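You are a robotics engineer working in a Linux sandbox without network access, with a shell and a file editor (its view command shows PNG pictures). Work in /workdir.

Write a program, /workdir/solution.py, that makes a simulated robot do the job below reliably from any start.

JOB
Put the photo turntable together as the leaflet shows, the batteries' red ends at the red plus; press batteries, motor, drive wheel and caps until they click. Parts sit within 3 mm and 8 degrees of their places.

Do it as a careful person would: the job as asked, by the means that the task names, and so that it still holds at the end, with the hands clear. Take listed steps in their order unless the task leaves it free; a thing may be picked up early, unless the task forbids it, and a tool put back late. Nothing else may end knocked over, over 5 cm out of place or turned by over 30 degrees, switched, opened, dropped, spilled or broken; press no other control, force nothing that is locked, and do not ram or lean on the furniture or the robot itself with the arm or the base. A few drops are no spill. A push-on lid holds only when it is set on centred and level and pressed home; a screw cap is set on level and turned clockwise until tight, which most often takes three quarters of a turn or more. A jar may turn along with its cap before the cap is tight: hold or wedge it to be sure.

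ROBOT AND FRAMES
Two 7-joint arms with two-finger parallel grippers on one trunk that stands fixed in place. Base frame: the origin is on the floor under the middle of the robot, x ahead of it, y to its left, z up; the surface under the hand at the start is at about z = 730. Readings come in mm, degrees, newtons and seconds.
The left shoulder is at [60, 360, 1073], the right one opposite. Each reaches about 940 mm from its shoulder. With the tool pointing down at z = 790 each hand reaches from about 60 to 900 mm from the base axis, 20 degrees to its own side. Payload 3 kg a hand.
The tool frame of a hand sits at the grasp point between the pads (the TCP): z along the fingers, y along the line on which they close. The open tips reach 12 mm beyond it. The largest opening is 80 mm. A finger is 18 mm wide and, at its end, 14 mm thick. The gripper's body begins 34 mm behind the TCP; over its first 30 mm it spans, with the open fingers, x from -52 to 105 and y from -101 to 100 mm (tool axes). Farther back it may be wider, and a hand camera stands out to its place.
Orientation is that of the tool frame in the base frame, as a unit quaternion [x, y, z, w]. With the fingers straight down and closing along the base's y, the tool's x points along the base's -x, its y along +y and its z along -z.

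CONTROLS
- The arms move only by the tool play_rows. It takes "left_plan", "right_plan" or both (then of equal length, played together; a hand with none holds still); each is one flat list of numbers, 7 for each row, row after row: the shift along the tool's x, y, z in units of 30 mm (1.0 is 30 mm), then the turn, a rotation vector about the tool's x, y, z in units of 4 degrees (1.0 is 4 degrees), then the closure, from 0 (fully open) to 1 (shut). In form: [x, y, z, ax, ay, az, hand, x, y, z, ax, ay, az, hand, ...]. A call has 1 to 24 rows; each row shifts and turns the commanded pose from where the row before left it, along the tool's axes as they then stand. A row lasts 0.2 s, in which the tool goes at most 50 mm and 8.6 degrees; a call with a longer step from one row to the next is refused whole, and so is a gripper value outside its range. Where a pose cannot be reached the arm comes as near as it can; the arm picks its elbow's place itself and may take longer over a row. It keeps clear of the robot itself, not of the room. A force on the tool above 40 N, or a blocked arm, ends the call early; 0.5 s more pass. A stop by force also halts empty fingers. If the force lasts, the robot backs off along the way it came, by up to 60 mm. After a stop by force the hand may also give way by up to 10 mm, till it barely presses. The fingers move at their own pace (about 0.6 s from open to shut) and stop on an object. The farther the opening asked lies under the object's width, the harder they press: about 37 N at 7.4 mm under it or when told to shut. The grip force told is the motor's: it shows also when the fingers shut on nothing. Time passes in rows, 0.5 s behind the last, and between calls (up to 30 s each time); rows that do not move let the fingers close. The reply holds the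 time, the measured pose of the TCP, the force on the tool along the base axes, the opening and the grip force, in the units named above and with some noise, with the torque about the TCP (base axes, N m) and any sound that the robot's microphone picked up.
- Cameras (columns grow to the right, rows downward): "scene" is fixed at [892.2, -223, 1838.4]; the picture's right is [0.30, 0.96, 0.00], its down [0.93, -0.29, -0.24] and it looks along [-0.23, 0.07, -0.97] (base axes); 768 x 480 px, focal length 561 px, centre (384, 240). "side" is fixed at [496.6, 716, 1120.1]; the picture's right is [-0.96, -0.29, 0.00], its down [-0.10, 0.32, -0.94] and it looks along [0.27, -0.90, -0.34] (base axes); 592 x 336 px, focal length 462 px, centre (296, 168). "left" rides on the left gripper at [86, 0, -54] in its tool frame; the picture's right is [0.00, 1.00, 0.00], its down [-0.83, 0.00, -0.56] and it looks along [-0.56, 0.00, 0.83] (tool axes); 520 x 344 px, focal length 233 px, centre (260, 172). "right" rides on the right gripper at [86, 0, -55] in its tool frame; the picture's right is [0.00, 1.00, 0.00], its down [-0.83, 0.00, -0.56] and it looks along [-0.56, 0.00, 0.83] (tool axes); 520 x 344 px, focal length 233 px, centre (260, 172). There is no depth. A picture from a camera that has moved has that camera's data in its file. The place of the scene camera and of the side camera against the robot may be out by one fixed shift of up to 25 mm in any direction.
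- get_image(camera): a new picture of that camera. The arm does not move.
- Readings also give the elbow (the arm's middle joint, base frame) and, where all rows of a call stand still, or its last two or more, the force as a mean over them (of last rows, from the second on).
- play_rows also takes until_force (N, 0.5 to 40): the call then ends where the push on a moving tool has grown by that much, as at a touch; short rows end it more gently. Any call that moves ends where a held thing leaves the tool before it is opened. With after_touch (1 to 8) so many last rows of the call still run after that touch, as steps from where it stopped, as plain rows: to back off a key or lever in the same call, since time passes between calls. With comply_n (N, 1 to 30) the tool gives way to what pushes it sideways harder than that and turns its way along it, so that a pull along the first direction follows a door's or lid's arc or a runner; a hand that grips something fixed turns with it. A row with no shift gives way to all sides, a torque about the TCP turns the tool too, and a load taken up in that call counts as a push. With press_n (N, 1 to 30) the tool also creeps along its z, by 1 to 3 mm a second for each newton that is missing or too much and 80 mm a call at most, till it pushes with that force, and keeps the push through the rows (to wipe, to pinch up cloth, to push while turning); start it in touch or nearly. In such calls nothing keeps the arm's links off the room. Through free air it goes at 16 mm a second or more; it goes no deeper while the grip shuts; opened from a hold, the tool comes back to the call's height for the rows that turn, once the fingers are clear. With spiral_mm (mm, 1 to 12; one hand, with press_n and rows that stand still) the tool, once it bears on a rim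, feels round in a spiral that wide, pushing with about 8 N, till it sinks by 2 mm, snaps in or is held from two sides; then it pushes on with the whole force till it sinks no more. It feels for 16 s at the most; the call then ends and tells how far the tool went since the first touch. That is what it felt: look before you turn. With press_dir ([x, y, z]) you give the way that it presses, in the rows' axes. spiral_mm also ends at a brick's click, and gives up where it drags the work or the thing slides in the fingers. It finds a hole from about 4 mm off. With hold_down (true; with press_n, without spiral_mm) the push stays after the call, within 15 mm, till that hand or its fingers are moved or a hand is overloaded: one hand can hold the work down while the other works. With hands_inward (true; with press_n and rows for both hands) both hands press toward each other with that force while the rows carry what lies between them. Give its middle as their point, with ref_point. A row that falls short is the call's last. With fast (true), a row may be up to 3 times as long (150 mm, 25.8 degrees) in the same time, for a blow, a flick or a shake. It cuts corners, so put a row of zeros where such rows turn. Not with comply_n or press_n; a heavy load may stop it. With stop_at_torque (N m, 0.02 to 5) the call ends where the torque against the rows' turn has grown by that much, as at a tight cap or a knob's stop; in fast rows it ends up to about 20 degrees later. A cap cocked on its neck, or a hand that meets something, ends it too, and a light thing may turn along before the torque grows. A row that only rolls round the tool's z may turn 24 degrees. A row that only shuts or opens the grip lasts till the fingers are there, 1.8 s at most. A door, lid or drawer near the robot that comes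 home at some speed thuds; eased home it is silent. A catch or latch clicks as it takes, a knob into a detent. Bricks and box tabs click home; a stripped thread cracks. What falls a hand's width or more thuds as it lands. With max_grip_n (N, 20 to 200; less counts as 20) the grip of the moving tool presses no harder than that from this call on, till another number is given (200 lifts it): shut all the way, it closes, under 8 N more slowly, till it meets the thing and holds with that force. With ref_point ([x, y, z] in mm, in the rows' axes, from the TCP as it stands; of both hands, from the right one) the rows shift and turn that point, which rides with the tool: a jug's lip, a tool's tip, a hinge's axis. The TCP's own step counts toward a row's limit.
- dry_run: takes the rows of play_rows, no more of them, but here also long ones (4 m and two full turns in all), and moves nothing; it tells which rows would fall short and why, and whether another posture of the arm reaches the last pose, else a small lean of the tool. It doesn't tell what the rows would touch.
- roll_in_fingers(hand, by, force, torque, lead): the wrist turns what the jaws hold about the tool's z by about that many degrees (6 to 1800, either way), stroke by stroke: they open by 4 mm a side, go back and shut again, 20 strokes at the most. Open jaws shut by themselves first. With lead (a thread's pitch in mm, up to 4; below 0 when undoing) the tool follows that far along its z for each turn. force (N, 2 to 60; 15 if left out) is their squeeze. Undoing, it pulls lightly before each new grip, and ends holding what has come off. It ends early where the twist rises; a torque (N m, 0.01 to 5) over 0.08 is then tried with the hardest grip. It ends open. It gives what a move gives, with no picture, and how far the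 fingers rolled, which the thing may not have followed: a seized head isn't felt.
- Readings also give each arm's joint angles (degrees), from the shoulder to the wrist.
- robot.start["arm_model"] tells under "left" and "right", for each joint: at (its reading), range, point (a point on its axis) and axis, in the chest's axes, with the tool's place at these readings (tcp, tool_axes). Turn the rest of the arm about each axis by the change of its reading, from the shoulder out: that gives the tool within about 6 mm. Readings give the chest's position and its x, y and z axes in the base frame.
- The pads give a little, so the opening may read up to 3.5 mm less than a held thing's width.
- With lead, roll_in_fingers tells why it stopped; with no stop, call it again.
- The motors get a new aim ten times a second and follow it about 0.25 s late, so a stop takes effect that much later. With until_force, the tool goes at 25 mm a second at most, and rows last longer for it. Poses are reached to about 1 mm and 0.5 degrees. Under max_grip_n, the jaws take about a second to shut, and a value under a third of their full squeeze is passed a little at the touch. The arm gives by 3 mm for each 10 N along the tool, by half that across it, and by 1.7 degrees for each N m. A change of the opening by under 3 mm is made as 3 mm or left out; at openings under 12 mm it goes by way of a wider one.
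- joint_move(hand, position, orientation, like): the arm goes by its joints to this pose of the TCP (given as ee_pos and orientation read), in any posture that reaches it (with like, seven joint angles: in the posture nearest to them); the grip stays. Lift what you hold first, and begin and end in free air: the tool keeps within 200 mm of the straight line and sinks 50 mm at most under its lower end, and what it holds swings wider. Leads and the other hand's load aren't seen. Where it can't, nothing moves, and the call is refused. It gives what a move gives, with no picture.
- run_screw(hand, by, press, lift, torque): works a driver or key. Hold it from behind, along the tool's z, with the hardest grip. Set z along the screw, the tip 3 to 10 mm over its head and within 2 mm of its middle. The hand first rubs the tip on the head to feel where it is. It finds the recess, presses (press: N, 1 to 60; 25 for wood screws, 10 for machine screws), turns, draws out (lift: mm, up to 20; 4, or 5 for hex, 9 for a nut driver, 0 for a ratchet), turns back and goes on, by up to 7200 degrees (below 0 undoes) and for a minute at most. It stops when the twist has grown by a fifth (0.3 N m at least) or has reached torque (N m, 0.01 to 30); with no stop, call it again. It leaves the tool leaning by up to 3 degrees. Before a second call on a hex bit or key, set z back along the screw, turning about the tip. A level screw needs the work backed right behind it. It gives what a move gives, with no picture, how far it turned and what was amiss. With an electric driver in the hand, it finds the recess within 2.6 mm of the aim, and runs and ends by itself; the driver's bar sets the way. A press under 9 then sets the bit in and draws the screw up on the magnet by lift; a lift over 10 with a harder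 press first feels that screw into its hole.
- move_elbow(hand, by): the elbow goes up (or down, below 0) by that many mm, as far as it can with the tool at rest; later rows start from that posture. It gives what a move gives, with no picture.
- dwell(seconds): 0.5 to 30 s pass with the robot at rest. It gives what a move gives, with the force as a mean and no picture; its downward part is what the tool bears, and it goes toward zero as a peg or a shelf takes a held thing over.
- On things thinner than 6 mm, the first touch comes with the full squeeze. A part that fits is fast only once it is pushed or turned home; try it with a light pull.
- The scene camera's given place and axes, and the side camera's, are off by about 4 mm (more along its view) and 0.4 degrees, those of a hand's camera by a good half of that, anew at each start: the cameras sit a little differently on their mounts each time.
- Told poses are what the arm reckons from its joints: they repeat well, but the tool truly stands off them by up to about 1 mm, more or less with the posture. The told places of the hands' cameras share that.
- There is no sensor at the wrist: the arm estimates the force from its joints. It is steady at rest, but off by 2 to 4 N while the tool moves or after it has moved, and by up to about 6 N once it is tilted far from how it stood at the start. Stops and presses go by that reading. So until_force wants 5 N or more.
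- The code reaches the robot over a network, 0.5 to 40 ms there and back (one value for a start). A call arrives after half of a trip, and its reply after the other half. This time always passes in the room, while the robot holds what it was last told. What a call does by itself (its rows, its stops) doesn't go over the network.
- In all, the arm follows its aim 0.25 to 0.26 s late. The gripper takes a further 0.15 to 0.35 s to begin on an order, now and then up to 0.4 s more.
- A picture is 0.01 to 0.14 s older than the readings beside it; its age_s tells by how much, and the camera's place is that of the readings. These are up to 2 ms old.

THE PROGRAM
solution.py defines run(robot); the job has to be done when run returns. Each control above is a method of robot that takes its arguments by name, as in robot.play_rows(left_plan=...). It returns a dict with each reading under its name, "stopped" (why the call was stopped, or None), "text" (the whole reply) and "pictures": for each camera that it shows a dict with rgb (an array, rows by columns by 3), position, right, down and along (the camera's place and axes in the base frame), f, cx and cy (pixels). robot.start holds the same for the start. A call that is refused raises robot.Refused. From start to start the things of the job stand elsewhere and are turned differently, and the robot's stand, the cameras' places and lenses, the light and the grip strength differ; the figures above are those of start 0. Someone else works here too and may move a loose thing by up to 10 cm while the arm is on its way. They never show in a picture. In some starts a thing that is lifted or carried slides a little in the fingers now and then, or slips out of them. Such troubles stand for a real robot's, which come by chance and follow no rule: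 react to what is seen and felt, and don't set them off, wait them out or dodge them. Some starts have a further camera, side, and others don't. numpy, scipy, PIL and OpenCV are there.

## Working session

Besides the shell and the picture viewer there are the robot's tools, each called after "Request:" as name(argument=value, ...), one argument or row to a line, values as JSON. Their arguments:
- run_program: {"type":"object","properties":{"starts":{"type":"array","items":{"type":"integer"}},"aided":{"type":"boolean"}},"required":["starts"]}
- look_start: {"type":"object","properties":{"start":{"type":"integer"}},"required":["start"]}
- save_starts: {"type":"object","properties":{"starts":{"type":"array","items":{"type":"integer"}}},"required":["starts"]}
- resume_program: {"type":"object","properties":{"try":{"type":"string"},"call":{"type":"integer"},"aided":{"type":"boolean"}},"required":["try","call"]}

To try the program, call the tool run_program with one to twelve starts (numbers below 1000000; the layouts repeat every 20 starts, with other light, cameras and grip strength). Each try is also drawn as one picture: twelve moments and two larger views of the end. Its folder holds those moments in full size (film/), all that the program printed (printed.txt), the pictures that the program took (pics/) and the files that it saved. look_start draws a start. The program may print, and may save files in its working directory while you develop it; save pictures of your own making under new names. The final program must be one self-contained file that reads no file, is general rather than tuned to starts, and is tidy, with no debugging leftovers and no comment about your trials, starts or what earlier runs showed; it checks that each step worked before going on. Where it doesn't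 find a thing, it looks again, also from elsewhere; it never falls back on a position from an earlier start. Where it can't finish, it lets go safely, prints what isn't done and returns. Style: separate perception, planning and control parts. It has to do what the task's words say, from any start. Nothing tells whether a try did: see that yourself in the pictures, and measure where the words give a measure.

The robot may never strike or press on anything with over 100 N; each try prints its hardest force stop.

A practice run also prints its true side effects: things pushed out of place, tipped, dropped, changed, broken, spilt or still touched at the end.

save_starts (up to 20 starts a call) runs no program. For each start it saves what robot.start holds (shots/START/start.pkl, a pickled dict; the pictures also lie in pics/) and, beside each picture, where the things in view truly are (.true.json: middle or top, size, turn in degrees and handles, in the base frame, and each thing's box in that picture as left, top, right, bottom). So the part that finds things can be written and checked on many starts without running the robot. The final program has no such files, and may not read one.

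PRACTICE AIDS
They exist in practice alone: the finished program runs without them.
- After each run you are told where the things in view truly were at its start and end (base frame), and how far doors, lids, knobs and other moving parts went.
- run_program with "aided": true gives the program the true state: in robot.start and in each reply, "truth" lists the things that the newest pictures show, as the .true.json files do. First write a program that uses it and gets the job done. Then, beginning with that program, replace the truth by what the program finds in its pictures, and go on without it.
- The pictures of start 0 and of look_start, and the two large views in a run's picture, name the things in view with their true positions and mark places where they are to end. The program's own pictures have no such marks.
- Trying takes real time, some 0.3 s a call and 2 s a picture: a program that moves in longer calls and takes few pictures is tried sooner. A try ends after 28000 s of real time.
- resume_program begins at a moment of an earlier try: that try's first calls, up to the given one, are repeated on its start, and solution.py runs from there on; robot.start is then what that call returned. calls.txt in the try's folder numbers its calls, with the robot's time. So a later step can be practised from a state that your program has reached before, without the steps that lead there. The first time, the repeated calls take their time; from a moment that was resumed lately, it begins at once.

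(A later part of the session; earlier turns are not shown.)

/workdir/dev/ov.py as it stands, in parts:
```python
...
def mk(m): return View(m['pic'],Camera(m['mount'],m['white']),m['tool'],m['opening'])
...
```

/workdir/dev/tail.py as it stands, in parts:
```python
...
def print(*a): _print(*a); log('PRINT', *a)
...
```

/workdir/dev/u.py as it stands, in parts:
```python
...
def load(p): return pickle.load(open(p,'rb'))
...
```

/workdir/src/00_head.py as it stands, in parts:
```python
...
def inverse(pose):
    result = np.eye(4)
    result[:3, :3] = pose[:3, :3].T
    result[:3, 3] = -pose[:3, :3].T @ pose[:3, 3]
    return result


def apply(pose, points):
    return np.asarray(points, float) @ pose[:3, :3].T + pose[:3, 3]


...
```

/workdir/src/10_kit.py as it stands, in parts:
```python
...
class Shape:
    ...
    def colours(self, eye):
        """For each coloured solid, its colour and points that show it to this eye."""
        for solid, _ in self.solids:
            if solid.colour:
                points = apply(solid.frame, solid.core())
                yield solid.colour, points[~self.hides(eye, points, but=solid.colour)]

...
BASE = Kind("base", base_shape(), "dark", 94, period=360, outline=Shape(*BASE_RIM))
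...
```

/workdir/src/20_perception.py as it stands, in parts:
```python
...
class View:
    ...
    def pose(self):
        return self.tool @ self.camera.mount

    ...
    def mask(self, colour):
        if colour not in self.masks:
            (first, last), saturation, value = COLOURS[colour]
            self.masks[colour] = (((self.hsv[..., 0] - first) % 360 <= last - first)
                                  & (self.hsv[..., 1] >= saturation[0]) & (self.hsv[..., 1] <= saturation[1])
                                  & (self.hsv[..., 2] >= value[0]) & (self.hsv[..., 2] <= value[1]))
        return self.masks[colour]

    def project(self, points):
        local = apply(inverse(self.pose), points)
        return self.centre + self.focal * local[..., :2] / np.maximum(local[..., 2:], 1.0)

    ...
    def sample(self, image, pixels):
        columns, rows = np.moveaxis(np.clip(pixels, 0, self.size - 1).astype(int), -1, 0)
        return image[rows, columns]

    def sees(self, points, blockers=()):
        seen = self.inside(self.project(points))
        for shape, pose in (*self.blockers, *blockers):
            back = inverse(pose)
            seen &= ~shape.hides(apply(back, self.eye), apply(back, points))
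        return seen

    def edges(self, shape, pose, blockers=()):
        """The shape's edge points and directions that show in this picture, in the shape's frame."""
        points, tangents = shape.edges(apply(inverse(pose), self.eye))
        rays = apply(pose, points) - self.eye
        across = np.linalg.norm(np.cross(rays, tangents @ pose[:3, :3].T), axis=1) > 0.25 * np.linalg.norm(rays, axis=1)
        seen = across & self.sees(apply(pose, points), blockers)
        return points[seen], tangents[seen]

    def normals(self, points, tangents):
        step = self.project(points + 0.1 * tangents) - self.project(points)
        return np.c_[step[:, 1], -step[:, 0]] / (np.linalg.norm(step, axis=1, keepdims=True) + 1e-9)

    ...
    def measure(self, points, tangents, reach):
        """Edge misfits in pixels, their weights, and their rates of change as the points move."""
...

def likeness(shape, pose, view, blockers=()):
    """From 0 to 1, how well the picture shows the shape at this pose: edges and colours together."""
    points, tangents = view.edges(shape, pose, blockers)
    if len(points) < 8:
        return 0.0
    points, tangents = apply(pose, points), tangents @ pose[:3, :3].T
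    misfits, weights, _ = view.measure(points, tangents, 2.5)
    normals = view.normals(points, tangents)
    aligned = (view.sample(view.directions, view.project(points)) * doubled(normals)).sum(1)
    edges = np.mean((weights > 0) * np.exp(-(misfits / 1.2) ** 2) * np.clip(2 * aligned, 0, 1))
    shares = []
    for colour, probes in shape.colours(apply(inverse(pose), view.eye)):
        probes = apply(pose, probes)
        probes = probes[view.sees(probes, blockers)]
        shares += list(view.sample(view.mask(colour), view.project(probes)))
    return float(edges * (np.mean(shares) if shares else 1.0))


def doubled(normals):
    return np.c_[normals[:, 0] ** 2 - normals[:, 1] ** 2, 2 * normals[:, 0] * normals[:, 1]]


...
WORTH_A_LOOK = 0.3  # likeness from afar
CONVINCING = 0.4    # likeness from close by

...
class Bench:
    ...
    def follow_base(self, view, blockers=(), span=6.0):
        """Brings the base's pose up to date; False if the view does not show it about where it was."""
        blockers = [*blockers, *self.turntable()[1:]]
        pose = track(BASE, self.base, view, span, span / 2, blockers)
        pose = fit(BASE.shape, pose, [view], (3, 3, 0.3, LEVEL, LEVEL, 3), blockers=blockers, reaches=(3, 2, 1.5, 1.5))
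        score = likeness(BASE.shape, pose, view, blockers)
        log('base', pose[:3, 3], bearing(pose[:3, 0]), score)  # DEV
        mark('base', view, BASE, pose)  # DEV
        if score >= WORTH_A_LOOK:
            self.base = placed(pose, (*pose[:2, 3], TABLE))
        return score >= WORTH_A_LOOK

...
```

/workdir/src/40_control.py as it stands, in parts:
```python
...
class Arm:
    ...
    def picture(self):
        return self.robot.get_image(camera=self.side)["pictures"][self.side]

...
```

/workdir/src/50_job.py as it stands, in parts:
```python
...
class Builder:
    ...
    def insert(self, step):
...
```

```bash
cd /workdir; cat src/30_planning.py src/40_control.py
```

```text
# ----------------------------------------------------------------------------
# Planning
# ----------------------------------------------------------------------------

FULL_OPENING = 80.0
TIP = 12.0             # the finger tips reach this far beyond the TCP
TRAVEL = TABLE + 100   # at this height of the TCP a held part clears the turntable
PLAY = 1.8             # between each finger and a part that it has let go
ENOUGH_ROOM = 2.5
ROLLS = (0, 8, -8, 15, -15)
SLIGHT_LEANS = (0, 4, -4, 8, -8)
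ALL_LEANS = SLIGHT_LEANS + (-14, -20, -25, -30)


class Reach:
    """Which tool poses an arm can take."""

    def __init__(self, start, side):
        model = start["arm_model"][side]
        points, axes = np.array(model["point"]), np.array(model["axis"])
        self.shoulder = points[1] + start["chest position"]
        self.length = np.linalg.norm(points[3] - points[1]) + np.linalg.norm(points[4] - points[3])
        self.wrist_back = (model["tcp"] - points[4]) @ np.array(model["tool_axes"])[2]
        self.wrist_aside = np.linalg.norm(np.cross(points[6] - points[4], axes[6]))
        tool = np.eye(4)
        tool[:3, :3] = np.array(model["tool_axes"]).T
        low, high = model["range"][6]
        self.middle_twist = (heading_and_tilt(tool)[0] - bearing(model["tcp"] - points[1])
                             + np.sign(axes[6][2]) * ((low + high) / 2 - model["at"][6]))
        self.twist_range = (high - low) / 2

    def slack(self, tool):
        """How far the arm is from being stretched out."""
        offset = tool[:3, 3] - self.wrist_back * tool[:3, 2] - self.shoulder
        along = offset @ tool[:3, 2]
        aside = np.linalg.norm(offset - along * tool[:3, 2]) - self.wrist_aside
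        return self.length - math.hypot(along, aside)

    def outward(self, pose):
        return bearing(pose[:3, 3] - self.shoulder)

    def twist(self, tool):
        """The last joint's angle from the middle of its range."""
        return wrap(heading_and_tilt(tool)[0] - self.outward(tool) - self.middle_twist)

    def unwound(self, tool):
        """The tool's heading, counted on within the wrist's range, and its tilt."""
        return self.outward(tool) + self.middle_twist + self.twist(tool), heading_and_tilt(tool)[1]

    def allows(self, tool, slack=5.0):
        return self.slack(tool) >= slack and abs(self.twist(tool)) <= self.twist_range - 8

    def strain(self, tool):
        """A cost that grows as the arm nears its limits."""
        return 0.1 * max(0.0, 20.0 - self.slack(tool)) + (self.twist(tool) / self.twist_range) ** 2


def finger_points(opening):
    """Points on the fingers' outsides, in the tool frame."""
    return np.array([[x, side * (opening / 2 + share * thickness), z]
                     for z, thickness in ((12, 14), (8, 14), (4, 14), (0, 14), (-4, 14), (-8, 14),
                                          (-12, 18), (-16, 22), (-21, 26), (-27, 32))
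                     for x in (-9, -4.5, 0, 4.5, 9) for share in (0, 0.33, 0.67, 1) for side in (-1, 1)])


PALM_POINTS = np.array([[x, y, -34.0] for x in np.linspace(-52, 105, 21) for y in np.linspace(-100, 100, 26)])


def room(tool, opening, obstacles):
    """The least distance between the hand and the obstacles, given as (shape, pose)."""
    fingers, palm = apply(tool, finger_points(opening)), apply(tool, PALM_POINTS)
    points = np.vstack([fingers, palm[palm[:, 2] < TRAVEL - 30]])
    return min([palm[:, 2].min() - TABLE - 12]
               + [shape.distance(apply(inverse(pose), points)) for shape, pose in obstacles if gap(pose, tool) < 280])


def holding(grip, lean=0.0, flip=0.0):
    """The part's pose in the tool frame; a leaning hand keeps its lower corner at the grip."""
    tips = shift(*grip.point) @ turn(z=grip.spin + flip) @ shift(lean / 6.0, 0, 9 * math.sin(math.radians(abs(lean))))
    return inverse(tips @ hand_axes(0, lean) @ shift(z=-TIP))


def symmetries(kind, rolls=(0,)):
    """The turns of a part that make no difference."""
    return [turn(z=spin) @ turn(x=roll) for spin in np.arange(0, 360, kind.period or 15)
            for roll in (rolls if kind.lying else (0,))]


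@dataclass
class Approach:
    """A tool pose at which a part is taken or left."""
    tool: np.ndarray
    opening: float
    room: float
    cost: float


def best_approach(reach, tools, openings, obstacles):
    """The reachable tool pose with the most room and the least strain, or None."""
    best = None
    costs = [(reach.strain(tool) + 0.04 * angle_between(tool[:3, 2], -UP)
              + 0.02 * (apply(tool, PALM_POINTS)[:, 0].max() - tool[0, 3]), tool)
             for tool in tools if reach.allows(tool)]
    for cost, tool in sorted(costs, key=lambda entry: entry[0]):
        for index, opening in enumerate(openings):
            if best and cost + index >= best.cost:
                break
            spare = room(tool, opening, obstacles)
            total = cost + index + 4 * max(0.0, ENOUGH_ROOM - spare)
            if best is None or total < best.cost:
                best = Approach(tool, opening, spare, total)
    return best


def plan_take(reach, part, grip, hold, obstacles):
    tools = [part.pose @ same @ inverse(hold) for same in symmetries(part.kind)]
    approach = best_approach(reach, tools, [grip.width + 2 * margin for margin in grip.margins], obstacles)
    return approach if approach and approach.room > -0.5 else None


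def plan_leave(reach, kind, place, grip, hold, obstacles, rolls=(0,)):
    tools = [place @ same @ inverse(hold) for same in symmetries(kind, rolls)]
    return best_approach(reach, tools, [grip.width + 2 * PLAY], obstacles)


@dataclass
class Carry:
    """How an arm takes a part so that it can leave it at a given place."""
    grip: Grip
    hold: np.ndarray
    take: Approach
    cost: float


def plan_carry(reach, part, place, obstacles, building):
    """The best carry, or None. For building, the hand stays nearly upright and uses the part's first grip."""
    kind, best = part.kind, None
    for grip in kind.grips[:1] if building else kind.grips:
        for lean in SLIGHT_LEANS if building else ALL_LEANS:
            for flip in (0, 180) if kind.period or grip.point[:2] != (0, 0) else (0,):
                cost = 0.3 * abs(lean) + (0 if building else 0.02 * grip.spin + 0.1 * grip.point[2])
                if best and cost >= best.cost:
                    continue
                hold = holding(grip, lean, flip)
                take = plan_take(reach, part, grip, hold, obstacles)
                leave = take and plan_leave(reach, kind, place, grip, hold, obstacles, ROLLS if building else (0,))
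                if leave and (best is None or cost + take.cost + leave.cost < best.cost):
                    best = Carry(grip, hold, take, cost + take.cost + leave.cost)
    return best


def draw_needed(reach, base, steps):
    """How far the base must come toward its panel's side for the arm to reach every seat with ease."""
    for distance in range(0, 150, 5):
        tools = [placed(FINGERS_DOWN, (base @ shift(-distance) @ step.seat)[:3, 3] + TIP * UP) for step in steps]
        if min(map(reach.slack, tools)) >= 25:
            break
    return distance


def choose_spot(part, carrier, builder, bare, bench):
    """A bare place where one arm can leave a part for the building arm."""
    kind, (positions, reaches) = part.kind, bare
    obstacles, in_the_way = bench.obstacles(but=part), bench.in_the_way(part)
    nearest = min(pose[0, 3] for _, pose in obstacles)
    merit = (np.minimum(reaches, kind.radius + 15) - 0.03 * np.linalg.norm(positions - part.pose[:3, 3], axis=1)
             - np.maximum(0.0, nearest - 30 - positions[:, 0]))
    rim = np.array([turn(z=angle)[:3, 0] * kind.radius * share for angle in range(0, 360, 8) for share in (0.5, 1)])
    tried = []
    for position in positions[np.argsort(-merit)]:
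        spot = shift(*position) @ shift(z=kind.rest)
        if len(tried) > 200 or any(gap(spot, other) < 12 for other in tried):
            continue
        tried.append(spot)
        if any(shape.distance(apply(inverse(pose) @ spot, rim + 4 * UP)) < 10 for shape, pose in obstacles):
            continue
        for spin in range(0, int(kind.period) or 1, 180):
            place = spot @ turn(z=spin)
            take = plan_take(builder, Sighting(kind, place, 1.0), kind.grips[0], holding(kind.grips[0]), in_the_way)
            if (take and take.cost < 4 and builder.slack(take.tool) > 20
                    and plan_carry(carrier, part, place, in_the_way, building=False)):
                return place
    raise Trouble("there is no free place for the " + kind.name)
# ----------------------------------------------------------------------------
# Control
# ----------------------------------------------------------------------------

MOST_ROWS = 24


class Arm:
    """One arm with its gripper and hand camera."""

    def __init__(self, robot, side):
        self.robot, self.side = robot, side
        self.reply = robot.start
        self.aim = self.pose
        self.closure = 0.0
        self.reach = Reach(robot.start, side)
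        picture = robot.start["pictures"][side]
        self.camera = Camera(inverse(self.pose) @ camera_pose(picture), table_colour(picture))
        self.load = None   # the part in the fingers
        self.grip = None
        self.hold = None   # its pose in the tool frame
        self.clicked = False

    @property
    def pose(self):
        pose = shift(*self.reply[self.side + "_ee_pos"])
        pose[:3, :3] = Rotation.from_quat(self.reply[self.side + "_orientation"]).as_matrix()
        return pose

    @property
    def opening(self):
        return self.reply[self.side + "_gripper_width"]

    @property
    def force(self):
        return np.array(self.reply[self.side + "_force"], float)

    def picture(self):
        return self.robot.get_image(camera=self.side)["pictures"][self.side]

    def look(self):
        """A view from the hand's camera, taken at rest."""
        return View(self.picture(), self.camera, self.pose, self.opening)

    def set_opening(self, opening):
        self.closure = 1.0 - min(opening, FULL_OPENING) / FULL_OPENING
        self.play([self.aim])

    def move(self, *waypoints, stride=35.0, rest=1, **options):
        """Goes through the waypoints in straight lines; False if the robot stopped early."""
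        poses = []
        for target in waypoints:
            poses += self.line(poses[-1] if poses else self.aim, target, stride)
        poses += poses[-1:] * rest
        return all(self.play(poses[first:first + MOST_ROWS], **options) for first in range(0, len(poses), MOST_ROWS))

    def travel(self, target):
        """Goes up, over and down to a pose in free air."""
        height = max(TRAVEL, min(self.aim[2, 3], target[2, 3]))
        corners = [placed(pose, (*pose[:2, 3], height)) for pose in (self.aim, target) if pose[2, 3] < height - 1]
        if not self.move(*corners, target, rest=2):
            raise Trouble("the " + self.side + " arm was stopped on its way: " + self.reply["stopped"])
        self.follow_reading(0.3)

    def line(self, start, end, stride):
        """Poses from start to end; the wrist turns the way that its range allows."""
        (heading0, tilt0), (heading1, tilt1) = self.reach.unwound(start), self.reach.unwound(end)
        length = np.linalg.norm(end[:3, 3] - start[:3, 3])
        angle = abs(heading1 - heading0) + np.linalg.norm(tilt1 - tilt0)
        count = max(1, math.ceil(length / stride), math.ceil(angle / 8.0))
        return [placed(turn(*tilt0 + (tilt1 - tilt0) * t) @ hand_axes(heading0 + (heading1 - heading0) * t),
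                       start[:3, 3] + (end[:3, 3] - start[:3, 3]) * t)
                for t in np.arange(1, count + 1) / count]

    def play(self, poses, **options):
        rows, previous = [], self.aim
        for pose in poses:
            step = inverse(previous) @ pose
            rows += [*step[:3, 3] / 30.0, *rotation_vector(step) / 4.0, self.closure]
            previous = pose
        self.reply = self.robot.play_rows(**{self.side + "_plan": [float(v) for v in rows]}, **options)
        self.clicked |= any(sound in self.reply["text"].partition("heard:")[2] for sound in ("snap", "click"))
        stopped = self.reply["stopped"] is not None
        self.aim = nearest_on([self.aim, *poses], self.pose) if stopped else previous
        if "press_n" in options:
            self.aim = placed(self.aim, (*self.aim[:2, 3], self.pose[2, 3]))
        return not stopped

    def follow_reading(self, share):
        """Rows start from the commanded pose, which is not told; in free air the readings scatter round it."""
        error = inverse(self.aim) @ self.pose
        if np.linalg.norm(error[:3, 3]) > 4.0:
            share = 1.0
        self.aim = self.aim @ shift(*share * error[:3, 3]) @ turn(*share * rotation_vector(error))

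    def home_in(self, target, steps=3):
        """Comes down to a pose in short steps, each of which corrects a share of what the readings show."""
        for remaining in range(steps - 1, -1, -1):
            self.follow_reading(0.4)
            self.move(above(target, 1.5 * remaining), stride=8.0, rest=0)
            log('   home_in', self.pose[:3, 3] - above(target, 1.5 * remaining)[:3, 3], rotation_vector(self.pose @ inverse(target)))  # DEV
```

```bash
cd /workdir; cat src/50_job.py; cat dev/tail.py dev/build.sh dev/lg.sh
```

```text
PARKING = {"left": (520, 430, 980), "right": (520, -480, 980)}
SURVEY = (("right", (670, -220, 975)), ("right", (670, -480, 975)), ("left", (670, 150, 975)))
PROBES = ((0, 0), (0.7, 0), (-0.7, 0), (0, 0.6), (0, -0.6), (1.4, 0), (-1.4, 0), (0.7, 0.6), (-0.7, -0.6))
CALIBRATION_VIEWS = ((0, 0, 0), (-90, 0, 0), (0, 18, 25), (90, 0, 0), (180, -25, 0), (180, 0, 0))


def overhead(pose):
    return placed(pose, (*pose[:2, 3], TRAVEL))


class Builder:
    """Carries out the leaflet's steps."""

    def __init__(self, robot):
        self.arms = {side: Arm(robot, side) for side in ("left", "right")}
        self.left, self.right = self.arms.values()
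        self.bench = Bench()
        self.steps = leaflet((-1, -1))
        self.last_seen = None
        self.overviews = []

    def take_turn(self, arm):
        """Clears the work place for one arm."""
        self.park(self.left if arm is self.right else self.right)

    def park(self, arm):
        place = placed(FINGERS_DOWN, PARKING[arm.side])
        if gap(arm.aim, place) > 10:
            arm.travel(place)

    # Getting ready

    def survey(self):
        for side, position in SURVEY:
            arm = self.arms[side]
            self.take_turn(arm)
            arm.travel(placed(FINGERS_DOWN, position))
            if position[1] > -400:
                arm.camera.white = table_colour(arm.picture())
            view = arm.look()
            self.overviews.append(view)
            if self.bench.base is None and not self.bench.find_base(view):
                raise Trouble("the base was not found")
            self.bench.scan(view, PARTS)
        log('survey', [(p.kind.name, round(p.likeness, 2)) for p in self.bench.loose])  # DEV

    def relocate_base(self):
        """Looks at the base from above, and from higher up if it is not where it was."""
        arm = self.right
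        self.take_turn(arm)
        for height in (TRAVEL + 40, TRAVEL + 150):
            arm.travel(placed(FINGERS_DOWN, (self.bench.base[0, 3] - 50, self.bench.base[1, 3], height)))
            view = arm.look()
            if self.bench.follow_base(view, span=12) or self.bench.find_base(view):
                return
        raise Trouble("the base was not found")

    def draw_base_near(self):
        """Hooks the base by its rim and draws it into the right arm's reach."""
        arm, bench = self.right, self.bench
        for _ in range(4):
            self.relocate_base()
            distance = draw_needed(arm.reach, bench.base, self.steps)
            if distance <= 10:
                return
            hook = bench.base @ shift(-70, 0, 17 + TIP) @ FINGERS_DOWN
            arm.set_opening(0)
            arm.travel(above(hook, 25))
            before = bench.base
            if not bench.follow_base(arm.look()) or gap(before, bench.base) > 4:
                continue
            if arm.move(hook, until_force=10):
                arm.move(hook @ shift(distance + 9), stride=6, until_force=15)
                arm.move(arm.aim @ shift(-4))
                bench.base = before @ shift(-distance)
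        raise Trouble("the base could not be drawn near")

    def calibrate(self):
        arm, bench = self.right, self.bench
        arm.set_opening(FULL_OPENING)
        for _ in range(3):
            views = []
            for heading, lean, height in CALIBRATION_VIEWS:
                arm.travel(placed(hand_axes(heading, lean), (*bench.base[:2, 3], TRAVEL + height)))
                views.append(arm.look())
            mount = arm.camera.mount
            base = calibrate(arm.camera, BASE.shape, bench.base, views, (10, 10, 0.01, LEVEL, LEVEL, 5))
            scores = [likeness(BASE.shape, base, view) for view in views]
            log('calibrated', base[:3, 3], (inverse(mount) @ arm.camera.mount)[:3, 3], rotation_vector(inverse(mount) @ arm.camera.mount), arm.camera.mount[:3, 3], scores)  # DEV
            if min(scores) >= WORTH_A_LOOK:
                bench.base = base
                self.steps = leaflet(bench.plus_sides(views))
                return
            arm.camera.mount = mount
            self.relocate_base()
        raise Trouble("the base was not seen well")

    def calibrate_left(self):
        """Finds how the left camera sits from views of the base, whose place is known by now."""
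        arm, bench = self.left, self.bench
        self.take_turn(arm)
        views = []
        for heading in (-45, -100):
            arm.travel(placed(hand_axes(heading), bench.base[:3, 3] + (-50, 100, 100)))
            views.append(arm.look())
        calibrate(arm.camera, BASE.shape, bench.base, views, (0.5, 0.5, 0.01, LEVEL, LEVEL, 0.2))
        log('left', arm.camera.mount[:3, 3], [likeness(BASE.shape, bench.base, view) for view in views], arm.reach.slack(arm.aim))  # DEV

    # Taking a part

    def observe(self, arm, part, views, span):
        """Looks at a loose part again and brings its pose up to date."""
        views.append(arm.look())
        blockers = self.bench.obstacles(but=part)
        pose = track(part.kind, part.pose, views[-1], span, span, blockers)
        pose = refine_resting(part.kind, pose, views, blockers)
        score = likeness(part.kind.shape, pose, views[-1], blockers)
        log('observe', part.kind.name, pose[:3, 3], rotation_vector(pose), score)  # DEV
        mark('observe', views[-1], part.kind, pose)  # DEV
        if score < CONVINCING:
            self.bench.forget(part)
            raise Trouble("the " + part.kind.name + " is not where it was")
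        part.pose, part.likeness = pose, score

    def plan(self, arm, part, place, building):
        carry = plan_carry(arm.reach, part, place, self.bench.in_the_way(part), building)
        if carry is None:
            raise Trouble("the fingers cannot get at the " + part.kind.name)
        return carry

    def take(self, arm, part, place, building):
        """Picks a part up in such a way that it can be left at this place."""
        kind, views = part.kind, []
        self.take_turn(arm)
        arm.travel(overhead(self.plan(arm, part, place, building).take.tool))
        self.observe(arm, part, views, 10)
        carry = self.plan(arm, part, place, building)
        grasp = inverse(part.pose) @ carry.take.tool
        log('take', heading_and_tilt(carry.take.tool), carry.take.opening, carry.take.room, carry.cost)  # DEV
        arm.set_opening(carry.take.opening)
        arm.travel(above(carry.take.tool, 22))
        self.observe(arm, part, views, 0)
        arm.home_in(above(part.pose @ grasp, 14), 2)
        if not arm.move(part.pose @ grasp, stride=8, until_force=10) and arm.pose[2, 3] > (part.pose @ grasp)[2, 3] + 1.5:
            self.bench.bumps.append((bump_shape(arm.opening), arm.pose))
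            raise Trouble("the fingers met something beside the " + kind.name)
        log('   at grasp', arm.pose[:3, 3] - (part.pose @ grasp)[:3, 3])  # DEV
        hold = inverse(arm.pose) @ part.pose
        mark('atgrasp', arm.look(), kind, part.pose)  # DEV
        arm.set_opening(0)
        log('closed', arm.opening, arm.reply[arm.side + '_grip_force'])  # DEV
        if abs(arm.opening - carry.grip.width) > 4:
            arm.set_opening(carry.take.opening)
            raise Trouble("the fingers did not close on the " + kind.name)
        arm.load, arm.grip, arm.hold = part, carry.grip, shift(y=-apply(hold, carry.grip.point)[1]) @ hold
        self.bench.forget(part)
        self.bench.bumps = []
        arm.move(above(arm.aim, 15), stride=8, rest=0)

    def check_hold(self, arm, view):
        kind = arm.load.kind
        pose = fit(kind.shape, view.tool @ arm.hold, [view], (0.05, 0.5, 1, 0.1, 0.2, 0.3 if kind.period else LEVEL),
                   axes=view.tool, reaches=(4, 3, 2, 1.5))
        hold = inverse(view.tool) @ pose
        log('hold', hold[:3, 3] - arm.hold[:3, 3], rotation_vector(hold @ inverse(arm.hold)), likeness(kind.shape, pose, view))  # DEV
        mark('hold', view, kind, pose)  # DEV
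        arm.hold = hold

    def let_go(self, arm):
        arm.set_opening(arm.grip.width + 2 * PLAY)
        arm.load = None
        arm.move(above(arm.aim, 25), stride=8)
        arm.follow_reading(1.0)

    # Bringing a part into the right arm's reach

    def bring_near(self, part):
        kind, bench = part.kind, self.bench
        arm = max(self.arms.values(), key=lambda arm: arm.reach.slack(placed(FINGERS_DOWN, part.pose[:3, 3])))
        self.take_turn(arm)
        arm.travel(placed(FINGERS_DOWN, (620, 0, 980)))
        arm.set_opening(FULL_OPENING)
        spot = choose_spot(part, arm.reach, self.right.reach, bare_places(arm.look()), bench)
        log('spot', spot[:3, 3], rotation_vector(spot))  # DEV
        self.take(arm, part, spot, building=False)
        approach = plan_leave(arm.reach, kind, spot, arm.grip, arm.hold, bench.obstacles())
        arm.travel(above(approach.tool, 12))
        self.check_hold(arm, arm.look())
        arm.move(above(approach.tool, -2), stride=3, until_force=6)
        part.pose = arm.pose @ arm.hold
        log('set down', part.pose[:3, 3], arm.force)  # DEV
        self.let_go(arm)
        bench.loose.append(part)

    # Building a part in

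    def insert(self, step):
        arm, bench, kind = self.right, self.bench, step.kind
        approach = plan_leave(arm.reach, kind, above(bench.base @ step.seat, step.release), arm.grip, arm.hold,
                              bench.turntable(), ROLLS)
        wanted = inverse(bench.base) @ above(approach.tool, -step.release) @ arm.hold
        log('leave', heading_and_tilt(approach.tool), approach.cost)  # DEV

        def seated():
            return bench.base @ wanted @ inverse(arm.hold)

        arm.travel(above(seated(), step.entry + 8))
        view = arm.look()
        self.check_hold(arm, view)
        if not bench.follow_base(view, [(kind.shape, view.tool @ arm.hold)]):
            raise Trouble("the base is not where it was")
        arm.clicked = False
        depth = max(step.entry - 4, step.release - 0.5)
        for index, (along, across) in enumerate(PROBES):
            target = seated() @ shift(along, across)
            arm.home_in(above(target, step.entry + 1.5), 3 if index == 0 else 1)
            arm.move(above(target, depth), stride=2)
            height = arm.pose[2, 3] - target[2, 3]
            log('probe', along, across, arm.pose[:3, 3] - target[:3, 3], 'entry', step.entry, arm.force)  # DEV
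            if height < step.entry - 2.2:
                break
            arm.move(above(target, step.entry + 2), rest=0)
        else:
            raise Trouble("the " + kind.name + " did not go in")
        arm.move(above(target, step.release - (1 if step.clicks else 0)), stride=3, until_force=8, rest=0)
        log('down', arm.pose[:3, 3] - seated()[:3, 3], arm.force, arm.clicked)  # DEV
        if step.clicks and kind is not CENTRE_CAP:
            for push in (12, 20, 28):
                if not arm.clicked:
                    arm.move(arm.aim, rest=6, press_n=push, press_dir=list(-arm.aim[2, :3]))
                    log('press', push, arm.pose[:3, 3] - seated()[:3, 3], arm.force, arm.clicked)  # DEV
        self.let_go(arm)
        view = arm.look()
        bench.follow_base(view, [(kind.shape, bench.base @ wanted)])
        pose = refine(kind, bench.base @ wanted, [view], bench.turntable(), 0.5)
        log('placed', (inverse(bench.base) @ pose)[:3, 3] - step.seat[:3, 3], likeness(kind.shape, pose, view, bench.turntable()))  # DEV
        mark('placed', view, kind, pose)  # DEV
        if kind is CENTRE_CAP:
            arm.set_opening(0)
            top = placed(arm.aim, (bench.base @ step.seat @ shift(z=9 + TIP))[:3, 3])
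            arm.move(above(top, 10))
            arm.move(above(top, -1), stride=3, until_force=6)
            for push in (12, 20, 28):
                if not arm.clicked:
                    arm.move(arm.aim, rest=6, press_n=push)
                    log('press', push, arm.pose[:3, 3] - top[:3, 3], arm.force, arm.clicked)  # DEV
            arm.move(above(top, 40))
        bench.built.append(replace(step, seat=wanted))

    def find(self, kind):
        """A loose part of this kind; looks where one was last seen, then everywhere."""
        bench = self.bench
        spots = [(670, -220), (670, -480), (670, 150)]
        if self.last_seen is not None:
            spots.insert(0, (min(self.last_seen[0] - 60, 700), self.last_seen[1]))
        for x, y in spots:
            if bench.best(kind):
                break
            arm = self.left if y > 60 else self.right
            self.take_turn(arm)
            arm.travel(placed(FINGERS_DOWN, (x, y, 940)))
            arm.set_opening(FULL_OPENING)
            bench.scan(arm.look(), [kind])
        if not bench.best(kind):
            raise Trouble("the " + kind.name + " was not found")
        return bench.best(kind)

    def build_in(self, step):
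        bench = self.bench
        for attempt in range(5):
            try:
                part = self.find(step.kind)
                self.last_seen = part.pose[:3, 3]
                seat = above(bench.base @ step.seat, step.release)
                if plan_carry(self.right.reach, part, seat, bench.in_the_way(part), building=True) is None:
                    self.bring_near(part)
                    self.last_seen = part.pose[:3, 3]
                self.take(self.right, part, seat, building=True)
                break
            except Trouble as trouble:
                print(trouble)
        self.insert(step)

    def build(self):
        self.survey()
        self.draw_base_near()
        self.calibrate()
        self.calibrate_left()
        self.bench.rims = tray_rims(self.overviews)
        for step in self.steps:
            checkpoint(self)  # DEV
            self.build_in(step)


def run(robot):
    Builder(robot).build()


# ---- dev tail
import pickle, os, time as _time, traceback
def _f(a):
    if isinstance(a, np.ndarray): return '[' + ' '.join(f'{v:.2f}' for v in a.ravel()) + ']'
    if isinstance(a, (float, np.floating)): return f'{a:.2f}'
    if isinstance(a, (tuple, list)): return '(' + ' '.join(_f(v) for v in a) + ')'
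    return str(a)
class _Proxy:
    def __init__(s, robot): s.r = robot; s.start = robot.start; s.Refused = robot.Refused; s.n = 0; s.truth = None; s.t = 0
    def __getattr__(s, name):
        def call(**k):
            s.n += 1
            r = getattr(s.r, name)(**k)
            s.truth = r.get('truth') or s.truth; s.t = r.get('time', s.t)
            if name == 'get_image': _PICS.append((s.n, k['camera'], r.get('truth')))
            if name != 'get_image':
                st = r.get('stopped') or ''; tx = r['text']
                extra = [l for l in tx.split('\n') if l and 'joints allow' not in l and not l.startswith(('time', 'left_', 'right_', 'chest', 'stopped in row'))]
                if 'as was asked' in st: log('   ! touch')
                elif st: log('   !', st)
                if extra: log('   >', ' / '.join(extra)[:300])
            return r
        return call
_PICS = []
_P = None
_LOG = []
def log(*a): _LOG.append(' '.join([f'{_P.n if _P else 0:4d}', *map(_f, a)])); open('log.txt', 'w').write('\n'.join(_LOG) + '\n')
_print = print
def print(*a): _print(*a); log('PRINT', *a)
_MARKS = []
def mark(tag, view, kind, pose):
    _MARKS.append(dict(n=_P.n, tag=tag, pic=view.raw[0], opening=view.raw[1], tool=view.tool, white=view.camera.white, mount=view.camera.mount.copy(), kind=kind.name, pose=pose, truth=_P.truth))
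KINDS = {k.name: k for k in PARTS}
def _state(b):
    return dict(rims=[(2*sh.solids[0][0].bounds[0,1], 2*sh.solids[0][0].bounds[1,1], p) for sh, p in b.bench.rims], base=b.bench.base, built=[(s.kind.name, s.seat) for s in b.bench.built],
                loose=[(p.kind.name, p.pose, p.likeness) for p in b.bench.loose],
                cams={k: (a.camera.white, a.camera.mount, a.closure) for k, a in b.arms.items()},
                start={k: v for k, v in b.right.robot.start.items() if k != 'truth'} if not RESUME else None, n=_P.n)
_STATES = {}
def checkpoint(b):
    k = len(b.bench.built); _STATES[k] = _state(b); _STATES[k]['start'] = None
    log('=== step', k, b.steps[k].kind.name, 't', _P.t)
    pickle.dump(_STATES, open('states.pkl', 'wb'))
    if k >= STOP_AT: raise SystemExit
def run(robot):
    global _P
    _P = _Proxy(robot)
    try:
        if RESUME:
            st = pickle.load(open(f'/workdir/runs/{RESUME[0]}/states.pkl', 'rb'))[RESUME[1]]
            first = pickle.load(open('/workdir/shots/0/start.pkl', 'rb')); now = robot.start
            _P.start = first; _P.n = st['n']
            b = Builder(_P)
            r = robot.dwell(seconds=0.5); _P.n += 1
            for k, a in b.arms.items():
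                a.camera.white, a.camera.mount, a.closure = st['cams'][k]; a.reply = r; a.aim = a.pose
            b.bench.rims = [(rim_shape(l, w), p) for l, w, p in st.get('rims', [])]
            b.bench.base = st['base']; b.bench.loose = [Sighting(KINDS[n], p, l) for n, p, l in st['loose']]
            b.bench.built = [replace(s, seat=seat) for s, (n, seat) in zip(b.steps, st['built'])]
            b.survey = b.draw_base_near = b.calibrate = lambda: None
            steps = b.steps
            for step in steps[len(b.bench.built):]:
                checkpoint(b); b.build_in(step)
        else:
            b = Builder(_P); b.build()
    except SystemExit: pass
    except Exception: print(traceback.format_exc()[-1500:])
    log('end t', _P.t)
    pickle.dump(_MARKS, open('marks.pkl', 'wb'))
#!/bin/bash
# build.sh final | build.sh dev [STOP_AT] [RESUME_RUN RESUME_STEP]
cd /workdir
if [ "$1" = final ]; then
  (cat src/00_head.py; for f in src/10_kit.py src/20_perception.py src/30_planning.py src/40_control.py; do echo; cat $f; [ $f != src/40_control.py ] && echo; done; cat src/50_job.py) | grep -v '# DEV$' | cat -s > /tmp/s.py
  python3 dev/tidy.py
else
  R=None; [ -n "$3" ] && R="('$3',$4)"
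  (cat src/*.py dev/tail.py; echo "STOP_AT=${2:-99}; RESUME=$R; VERBOSE=${VERBOSE:-1}") > solution.py
fi
python3 -c "import ast;ast.parse(open('/workdir/solution.py').read())"
#!/bin/bash
# compact log: lg.sh RUN [from-step] [to-step]
grep -v -e home_in -e 'at grasp' -e ' take ' -e ' leave ' -e 'closed' -e survey -e ' base ' -e '! touch' /workdir/runs/$1/log.txt | cut -c1-170 | awk '/free z/{z=$4; prev=$0; next} /observe/{ if(prev~/free z/) print $0, "fz", z; else if ($NF<0.45) print; prev=$0; next} {print; prev=$0}' | awk -v a=${2:--1} -v b=${3:-99} 'BEGIN{k=-1} /=== step/{k=$4} k>=a && k<=b'
```

```bash
cd /workdir; ls runs; tail -30 runs/014_start26/log.txt | cut -c1-200; tail -5 runs/014_start26/calls.txt | cut -c1-200; cat dev/ovb.py dev/ov.py dev/u.py dev/pm.py; grep -n "=== step" runs/014_start26/log.txt; wc -l runs/014_start26/calls.txt
```

```text
002_start1
003_start0
004_start6
005_start5
006_start5
007_start1
007_start13
007_start2
007_start20
007_start26
007_start3
007_start4
007_start8
008_start20
009_start20
010_start26
011_start26
012_start26
013_start26
014_start26
 271    home_in [0.15 -0.23 0.32] [-0.01 -0.31 -0.18]
 272    home_in [0.05 -0.33 0.22] [-0.01 -0.31 -0.18]
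 273 probe 0 0 [-0.05 -0.43 9.22] entry 13 [0.40 1.50 0.50]
 274 down [0.05 -0.33 0.42] [-0.10 1.40 0.60] False
 277 base [746.71 -199.63 730.31] -0.30 0.72
 277 placed [-0.78 0.11 -0.11] 0.55
 277 === step 7 roller t 373.30
 279 observe roller [668.58 -456.89 744.39] [0.00 -0.00 89.89] 0.60
 279 take (89.89 [0.00 -0.00 0.00]) 34 29.07 4.14
 282    free z 0.39
 282 observe roller [668.52 -458.05 746.40] [0.00 -0.00 89.77] 0.41
 283    home_in [0.18 -0.05 0.20] [-0.16 0.00 0.07]
 284    home_in [0.08 -0.05 -0.20] [-0.16 0.00 -0.09]
 285    at grasp [-0.32 -0.05 -0.30]
 287 closed 20.70 36.30
 288 leave (89.78 [-0.20 0.04 0.00]) 2.04
 290 hold [-0.01 -0.02 -0.38] [0.00 0.01 0.04] 0.70
 290 base [746.55 -199.45 730.42] -0.22 0.00
 290 PRINT Traceback (most recent call last):
  File "solution.py", line 1497, in run
    checkpoint(b); b.build_in(step)
                   ~~~~~~~~~~^^^^^^
  File "solution.py", line 1418, in build_in
    self.insert(step)
    ~~~~~~~~~~~^^^^^^
  File "solution.py", line 1347, in insert
    raise Trouble("the base is not where it was")
<run_path>.Trouble: the base is not where it was

 290 end t 390.20
286 384.4 s get_image
287 385.5 s play_rows
288 386.5 s play_rows
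289 390.2 s play_rows
290 390.3 s get_image
import sys; sys.path.insert(0,'/workdir/dev')
from ov import *
M=load(f'runs/{sys.argv[1]}/marks.pkl'); ims=[];lab=[]
for m in M:
    if m['tag']=='base' and str(m['n']) in sys.argv[2:]:
        v=mk(m); im=cv2.resize(gam(m['pic']['rgb'],.6),None,fx=1.6,fy=1.6,interpolation=cv2.INTER_CUBIC)
        P,T=v.edges(BASE.shape,m['pose'])
        for p in v.project(apply(m['pose'],P))*1.6: cv2.circle(im,tuple(((p-.5)*8).astype(int)),6,(0,255,0),-1,cv2.LINE_AA,3)
        ims.append(im); lab.append(m['n'])
mont(ims,2,labels=lab)
import sys; sys.path.insert(0,'/workdir/dev')
from u import load,mont,gam
exec(''.join(open(f'/workdir/src/{f}').read() for f in ('00_head.py','10_kit.py','20_perception.py','30_planning.py')))
def log(*a): pass
def mark(*a): pass
KINDS={k.name:k for k in (BASE,)+PARTS}
def mk(m): return View(m['pic'],Camera(m['mount'],m['white']),m['tool'],m['opening'])
def draw(v,kind,pose,size=380,blockers=()):
    P,T=v.edges(kind.shape,pose,blockers); px=v.project(apply(pose,P))
    if not len(px): px=v.project(pose[:3,3][None])
    c=(px.min(0)+px.max(0))/2; h=max(np.ptp(px,axis=0).max()/2+10,24); s=size/2/h
    M=np.array([[s,0,size/2-s*c[0]+s*.5-.5],[0,s,size/2-s*c[1]+s*.5-.5]])
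    im=cv2.warpAffine(gam(v.raw[0]['rgb'],.7),M,(size,size),flags=cv2.INTER_CUBIC)
    for p in (px-c)*s+size/2: cv2.circle(im,tuple(((p-.5)*8).astype(int)),8,(0,255,0),-1,cv2.LINE_AA,3)
    return im
if __name__=='__main__':
    M=load(f'/workdir/runs/{sys.argv[1]}/marks.pkl'); sel=[m for m in M if any(a==str(m['n'])+m['tag'][0] or a==m['kind'].split()[-1] or a==m['tag'] for a in sys.argv[3:])]
    mont([draw(mk(m),KINDS[m['kind']],m['pose'],300) for m in sel],int(sys.argv[2]),labels=[f"{m['n']}{m['tag']}" for m in sel])
import numpy as np, pickle, cv2, math, json
from PIL import Image, ImageDraw
from scipy.spatial.transform import Rotation as Rot
def load(p): return pickle.load(open(p,'rb'))
def axes(p): return np.array([p['right'],p['down'],p['along']],float)
def proj(p,X):
    c=(np.atleast_2d(X)-p['position'])@axes(p).T
    return np.c_[p['cx']+p['f']*c[:,0]/c[:,2],p['cy']+p['f']*c[:,1]/c[:,2]]
def back(p,u,v,z):
    d=np.array([(u-p['cx'])/p['f'],(v-p['cy'])/p['f'],1])@axes(p)
    return p['position']+d*(z-p['position'][2])/d[2]
def ortho(p,cx,cy,z,half,res=0.25):
    n=int(2*half/res); g=(np.arange(n)-n/2+.5)*res
    X,Y=np.meshgrid(cx-g,cy-g,indexing='ij')
    uv=proj(p,np.c_[X.ravel(),Y.ravel(),np.full(X.size,z)]).astype(np.float32)-0.5
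    return cv2.remap(p['rgb'],uv[:,0].reshape(n,n),uv[:,1].reshape(n,n),cv2.INTER_CUBIC)
def gam(a,g=0.6): return (255*(a/255.)**g).astype(np.uint8)
def mont(ims,cols,out='/workdir/pics/m.png',sc=1,labels=None):
    ims=[cv2.resize(np.ascontiguousarray(i),None,fx=sc,fy=sc,interpolation=cv2.INTER_CUBIC if sc>1 else cv2.INTER_AREA) if sc!=1 else i for i in ims]
    h=max(i.shape[0] for i in ims); w=max(i.shape[1] for i in ims)
    W=np.zeros((h*((len(ims)+cols-1)//cols),w*cols,3),np.uint8)
    for k,i in enumerate(ims):
        y,x=(k//cols)*h,(k%cols)*w
        W[y:y+i.shape[0],x:x+i.shape[1]]=i
        cv2.putText(W,str(labels[k] if labels else k),(x+3,y+14),0,0.5,(255,255,0),1)
    Image.fromarray(W).save(out)
import sys; sys.path.insert(0,'/workdir/dev')
from u import *
import glob
# pm.py RUN cols idx... (idx: k-th picture taken by the program; negative from the end)
fs=[f for f in sorted(glob.glob(f'/workdir/runs/{sys.argv[1]}/pics/*.png'),key=lambda f:int(f.split('/')[-1].split('_')[0])) if '/000_' not in f]
sel=[fs[int(i)] for i in sys.argv[3:]]
mont([gam(np.array(Image.open(f).convert('RGB')),0.75) for f in sel],int(sys.argv[2]),labels=[f.split('/')[-1][:-4] for f in sel])
1:  90 === step 1 battery t 0
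61: 168 === step 2 motor t 243.00
83: 191 === step 3 circuit board t 275.90
102: 212 === step 4 drive wheel t 297.80
124: 235 === step 5 roller t 326.60
143: 256 === step 6 roller t 348.80
162: 277 === step 7 roller t 373.30
290 runs/014_start26/calls.txt
```

View /workdir/start0/pics/000_scene.png

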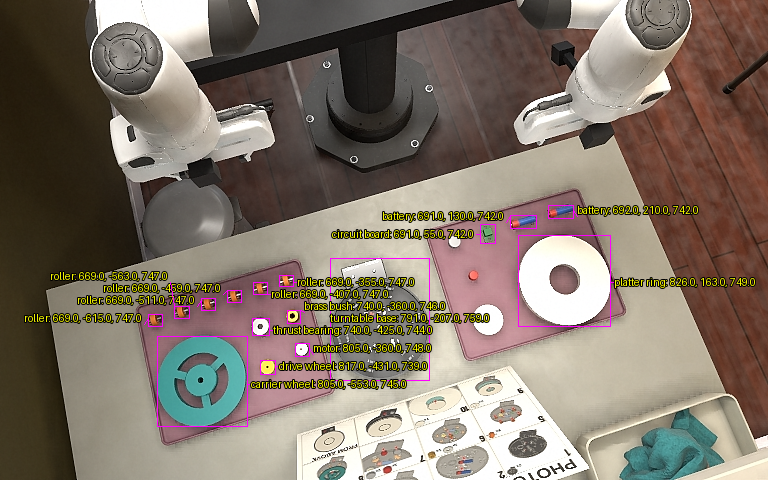

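```bash
cd /workdir; cat > /tmp/t1.py <<'E'
import sys; sys.path.insert(0,'/workdir/dev')
from ov import *
M=load('runs/014_start26/marks.pkl')
for m in M:
    if m['tag']=='base':
        v=mk(m); pose=m['pose']
        out=[]
        for colour, probes in BASE.shape.colours(apply(inverse(pose), v.eye)):
            p=apply(pose,probes); p=p[v.sees(p)]
            out.append((len(p), np.round(v.sample(v.hsv, v.project(p))[:,1:],2).tolist()))
        print(m['n'], round(likeness(BASE.shape,pose,v),2), out)
E
python3 /tmp/t1.py | cut -c1-250
```

```text
160 0.51 [(10, [[0.800000011920929, 0.5400000214576721], [0.7699999809265137, 0.8799999952316284], [0.14000000059604645, 0.6499999761581421], [0.14000000059604645, 0.5899999737739563], [0.12999999523162842, 0.6299999952316284], [0.11999999731779099, 
168 0.53 [(10, [[0.7799999713897705, 0.6800000071525574], [0.7599999904632568, 1.0499999523162842], [0.12999999523162842, 0.6899999976158142], [0.12999999523162842, 0.6299999952316284], [0.11999999731779099, 0.7400000095367432], [0.11999999731779099,
181 0.51 [(5, [[0.8199999928474426, 0.2199999988079071], [0.07000000029802322, 0.28999999165534973], [0.07999999821186066, 0.25], [0.09000000357627869, 0.4300000071525574], [0.09000000357627869, 0.3799999952316284]])]
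191 0.64 [(4, [[0.07999999821186066, 0.25], [0.07999999821186066, 0.2199999988079071], [0.07999999821186066, 0.3700000047683716], [0.10000000149011612, 0.33000001311302185]])]
204 0.18 [(12, [[0.6899999976158142, 1.0199999809265137], [0.41999998688697815, 0.7599999904632568], [0.5799999833106995, 0.33000001311302185], [0.7599999904632568, 0.41999998688697815], [0.5699999928474426, 0.8899999856948853], [0.3499999940395355, 
212 0.22 [(10, [[0.6899999976158142, 0.9700000286102295], [0.5699999928474426, 0.7799999713897705], [0.5099999904632568, 0.9399999976158142], [0.5600000023841858, 0.7200000286102295], [0.10000000149011612, 0.4399999976158142], [0.10999999940395355, 0
225 0.38 [(6, [[0.7699999809265137, 0.23999999463558197], [0.6200000047683716, 0.07999999821186066], [0.07999999821186066, 0.3100000023841858], [0.09000000357627869, 0.30000001192092896], [0.09000000357627869, 0.41999998688697815], [0.070000000298023
235 0.62 [(4, [[0.09000000357627869, 0.3400000035762787], [0.10000000149011612, 0.3100000023841858], [0.09000000357627869, 0.4399999976158142], [0.09000000357627869, 0.3799999952316284]])]
248 0.28 [(8, [[0.6800000071525574, 0.800000011920929], [0.6899999976158142, 0.7799999713897705], [0.11999999731779099, 0.14000000059604645], [0.18000000715255737, 0.17000000178813934], [0.44999998807907104, 0.7200000286102295], [0.44999998807907104,
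256 0.29 [(8, [[0.7099999785423279, 0.7599999904632568], [0.6600000262260437, 0.7200000286102295], [0.10999999940395355, 0.12999999523162842], [0.10999999940395355, 0.15000000596046448], [0.44999998807907104, 0.6600000262260437], [0.46000000834465027
269 0.26 [(8, [[0.7099999785423279, 0.7900000214576721], [0.7099999785423279, 0.7599999904632568], [0.10000000149011612, 0.5099999904632568], [0.10999999940395355, 0.5199999809265137], [0.7699999809265137, 1.059999942779541], [0.7699999809265137, 1.0
277 0.26 [(8, [[0.699999988079071, 0.7799999713897705], [0.6800000071525574, 0.7400000095367432], [0.10000000149011612, 0.49000000953674316], [0.10000000149011612, 0.5], [0.7699999809265137, 1.0800000429153442], [0.7699999809265137, 1.070000052452087
290 0.0 [(6, [[0.6600000262260437, 1.100000023841858], [0.6700000166893005, 0.9700000286102295], [0.46000000834465027, 0.5299999713897705], [0.49000000953674316, 0.5199999809265137], [0.6100000143051147, 1.0800000429153442], [0.699999988079071, 0.930
```

```bash
cd /workdir; python3 - <<'E'
import re
p='src/20_perception.py'; s=open(p).read()
old=s[s.index('def likeness('):s.index('def doubled(')]
new='''def edge_match(shape, pose, view, blockers=()):
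    """From 0 to 1, how much of the shape's edges the picture shows at this pose."""
    points, tangents = view.edges(shape, pose, blockers)
    if len(points) < 8:
        return 0.0
    points, tangents = apply(pose, points), tangents @ pose[:3, :3].T
    misfits, weights, _ = view.measure(points, tangents, 2.5)
    aligned = (view.sample(view.directions, view.project(points)) * doubled(view.normals(points, tangents))).sum(1)
    return float(np.mean((weights > 0) * np.exp(-(misfits / 1.2) ** 2) * np.clip(2 * aligned, 0, 1)))


def colour_match(shape, pose, view, blockers=()):
    """From 0 to 1, how much of the shape's surface has its colour in the picture."""
    shares = []
    for colour, probes in shape.colours(apply(inverse(pose), view.eye)):
        probes = apply(pose, probes)
        shares += list(view.sample(view.mask(colour), view.project(probes[view.sees(probes, blockers)])))
    return float(np.mean(shares)) if shares else 1.0


def likeness(shape, pose, view, blockers=()):
    return edge_match(shape, pose, view, blockers) * colour_match(shape, pose, view, blockers)


'''
s=s.replace(old,new)
s=s.replace("score = likeness(BASE.shape, pose, view, blockers)","score = edge_match(BASE.shape, pose, view, blockers)")
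s=s.replace("CONVINCING = 0.4 ","CONVINCING = 0.3 ")
open(p,'w').write(s)
E
dev/build.sh dev 15 014_start26 7
```

```text
(no output)
```

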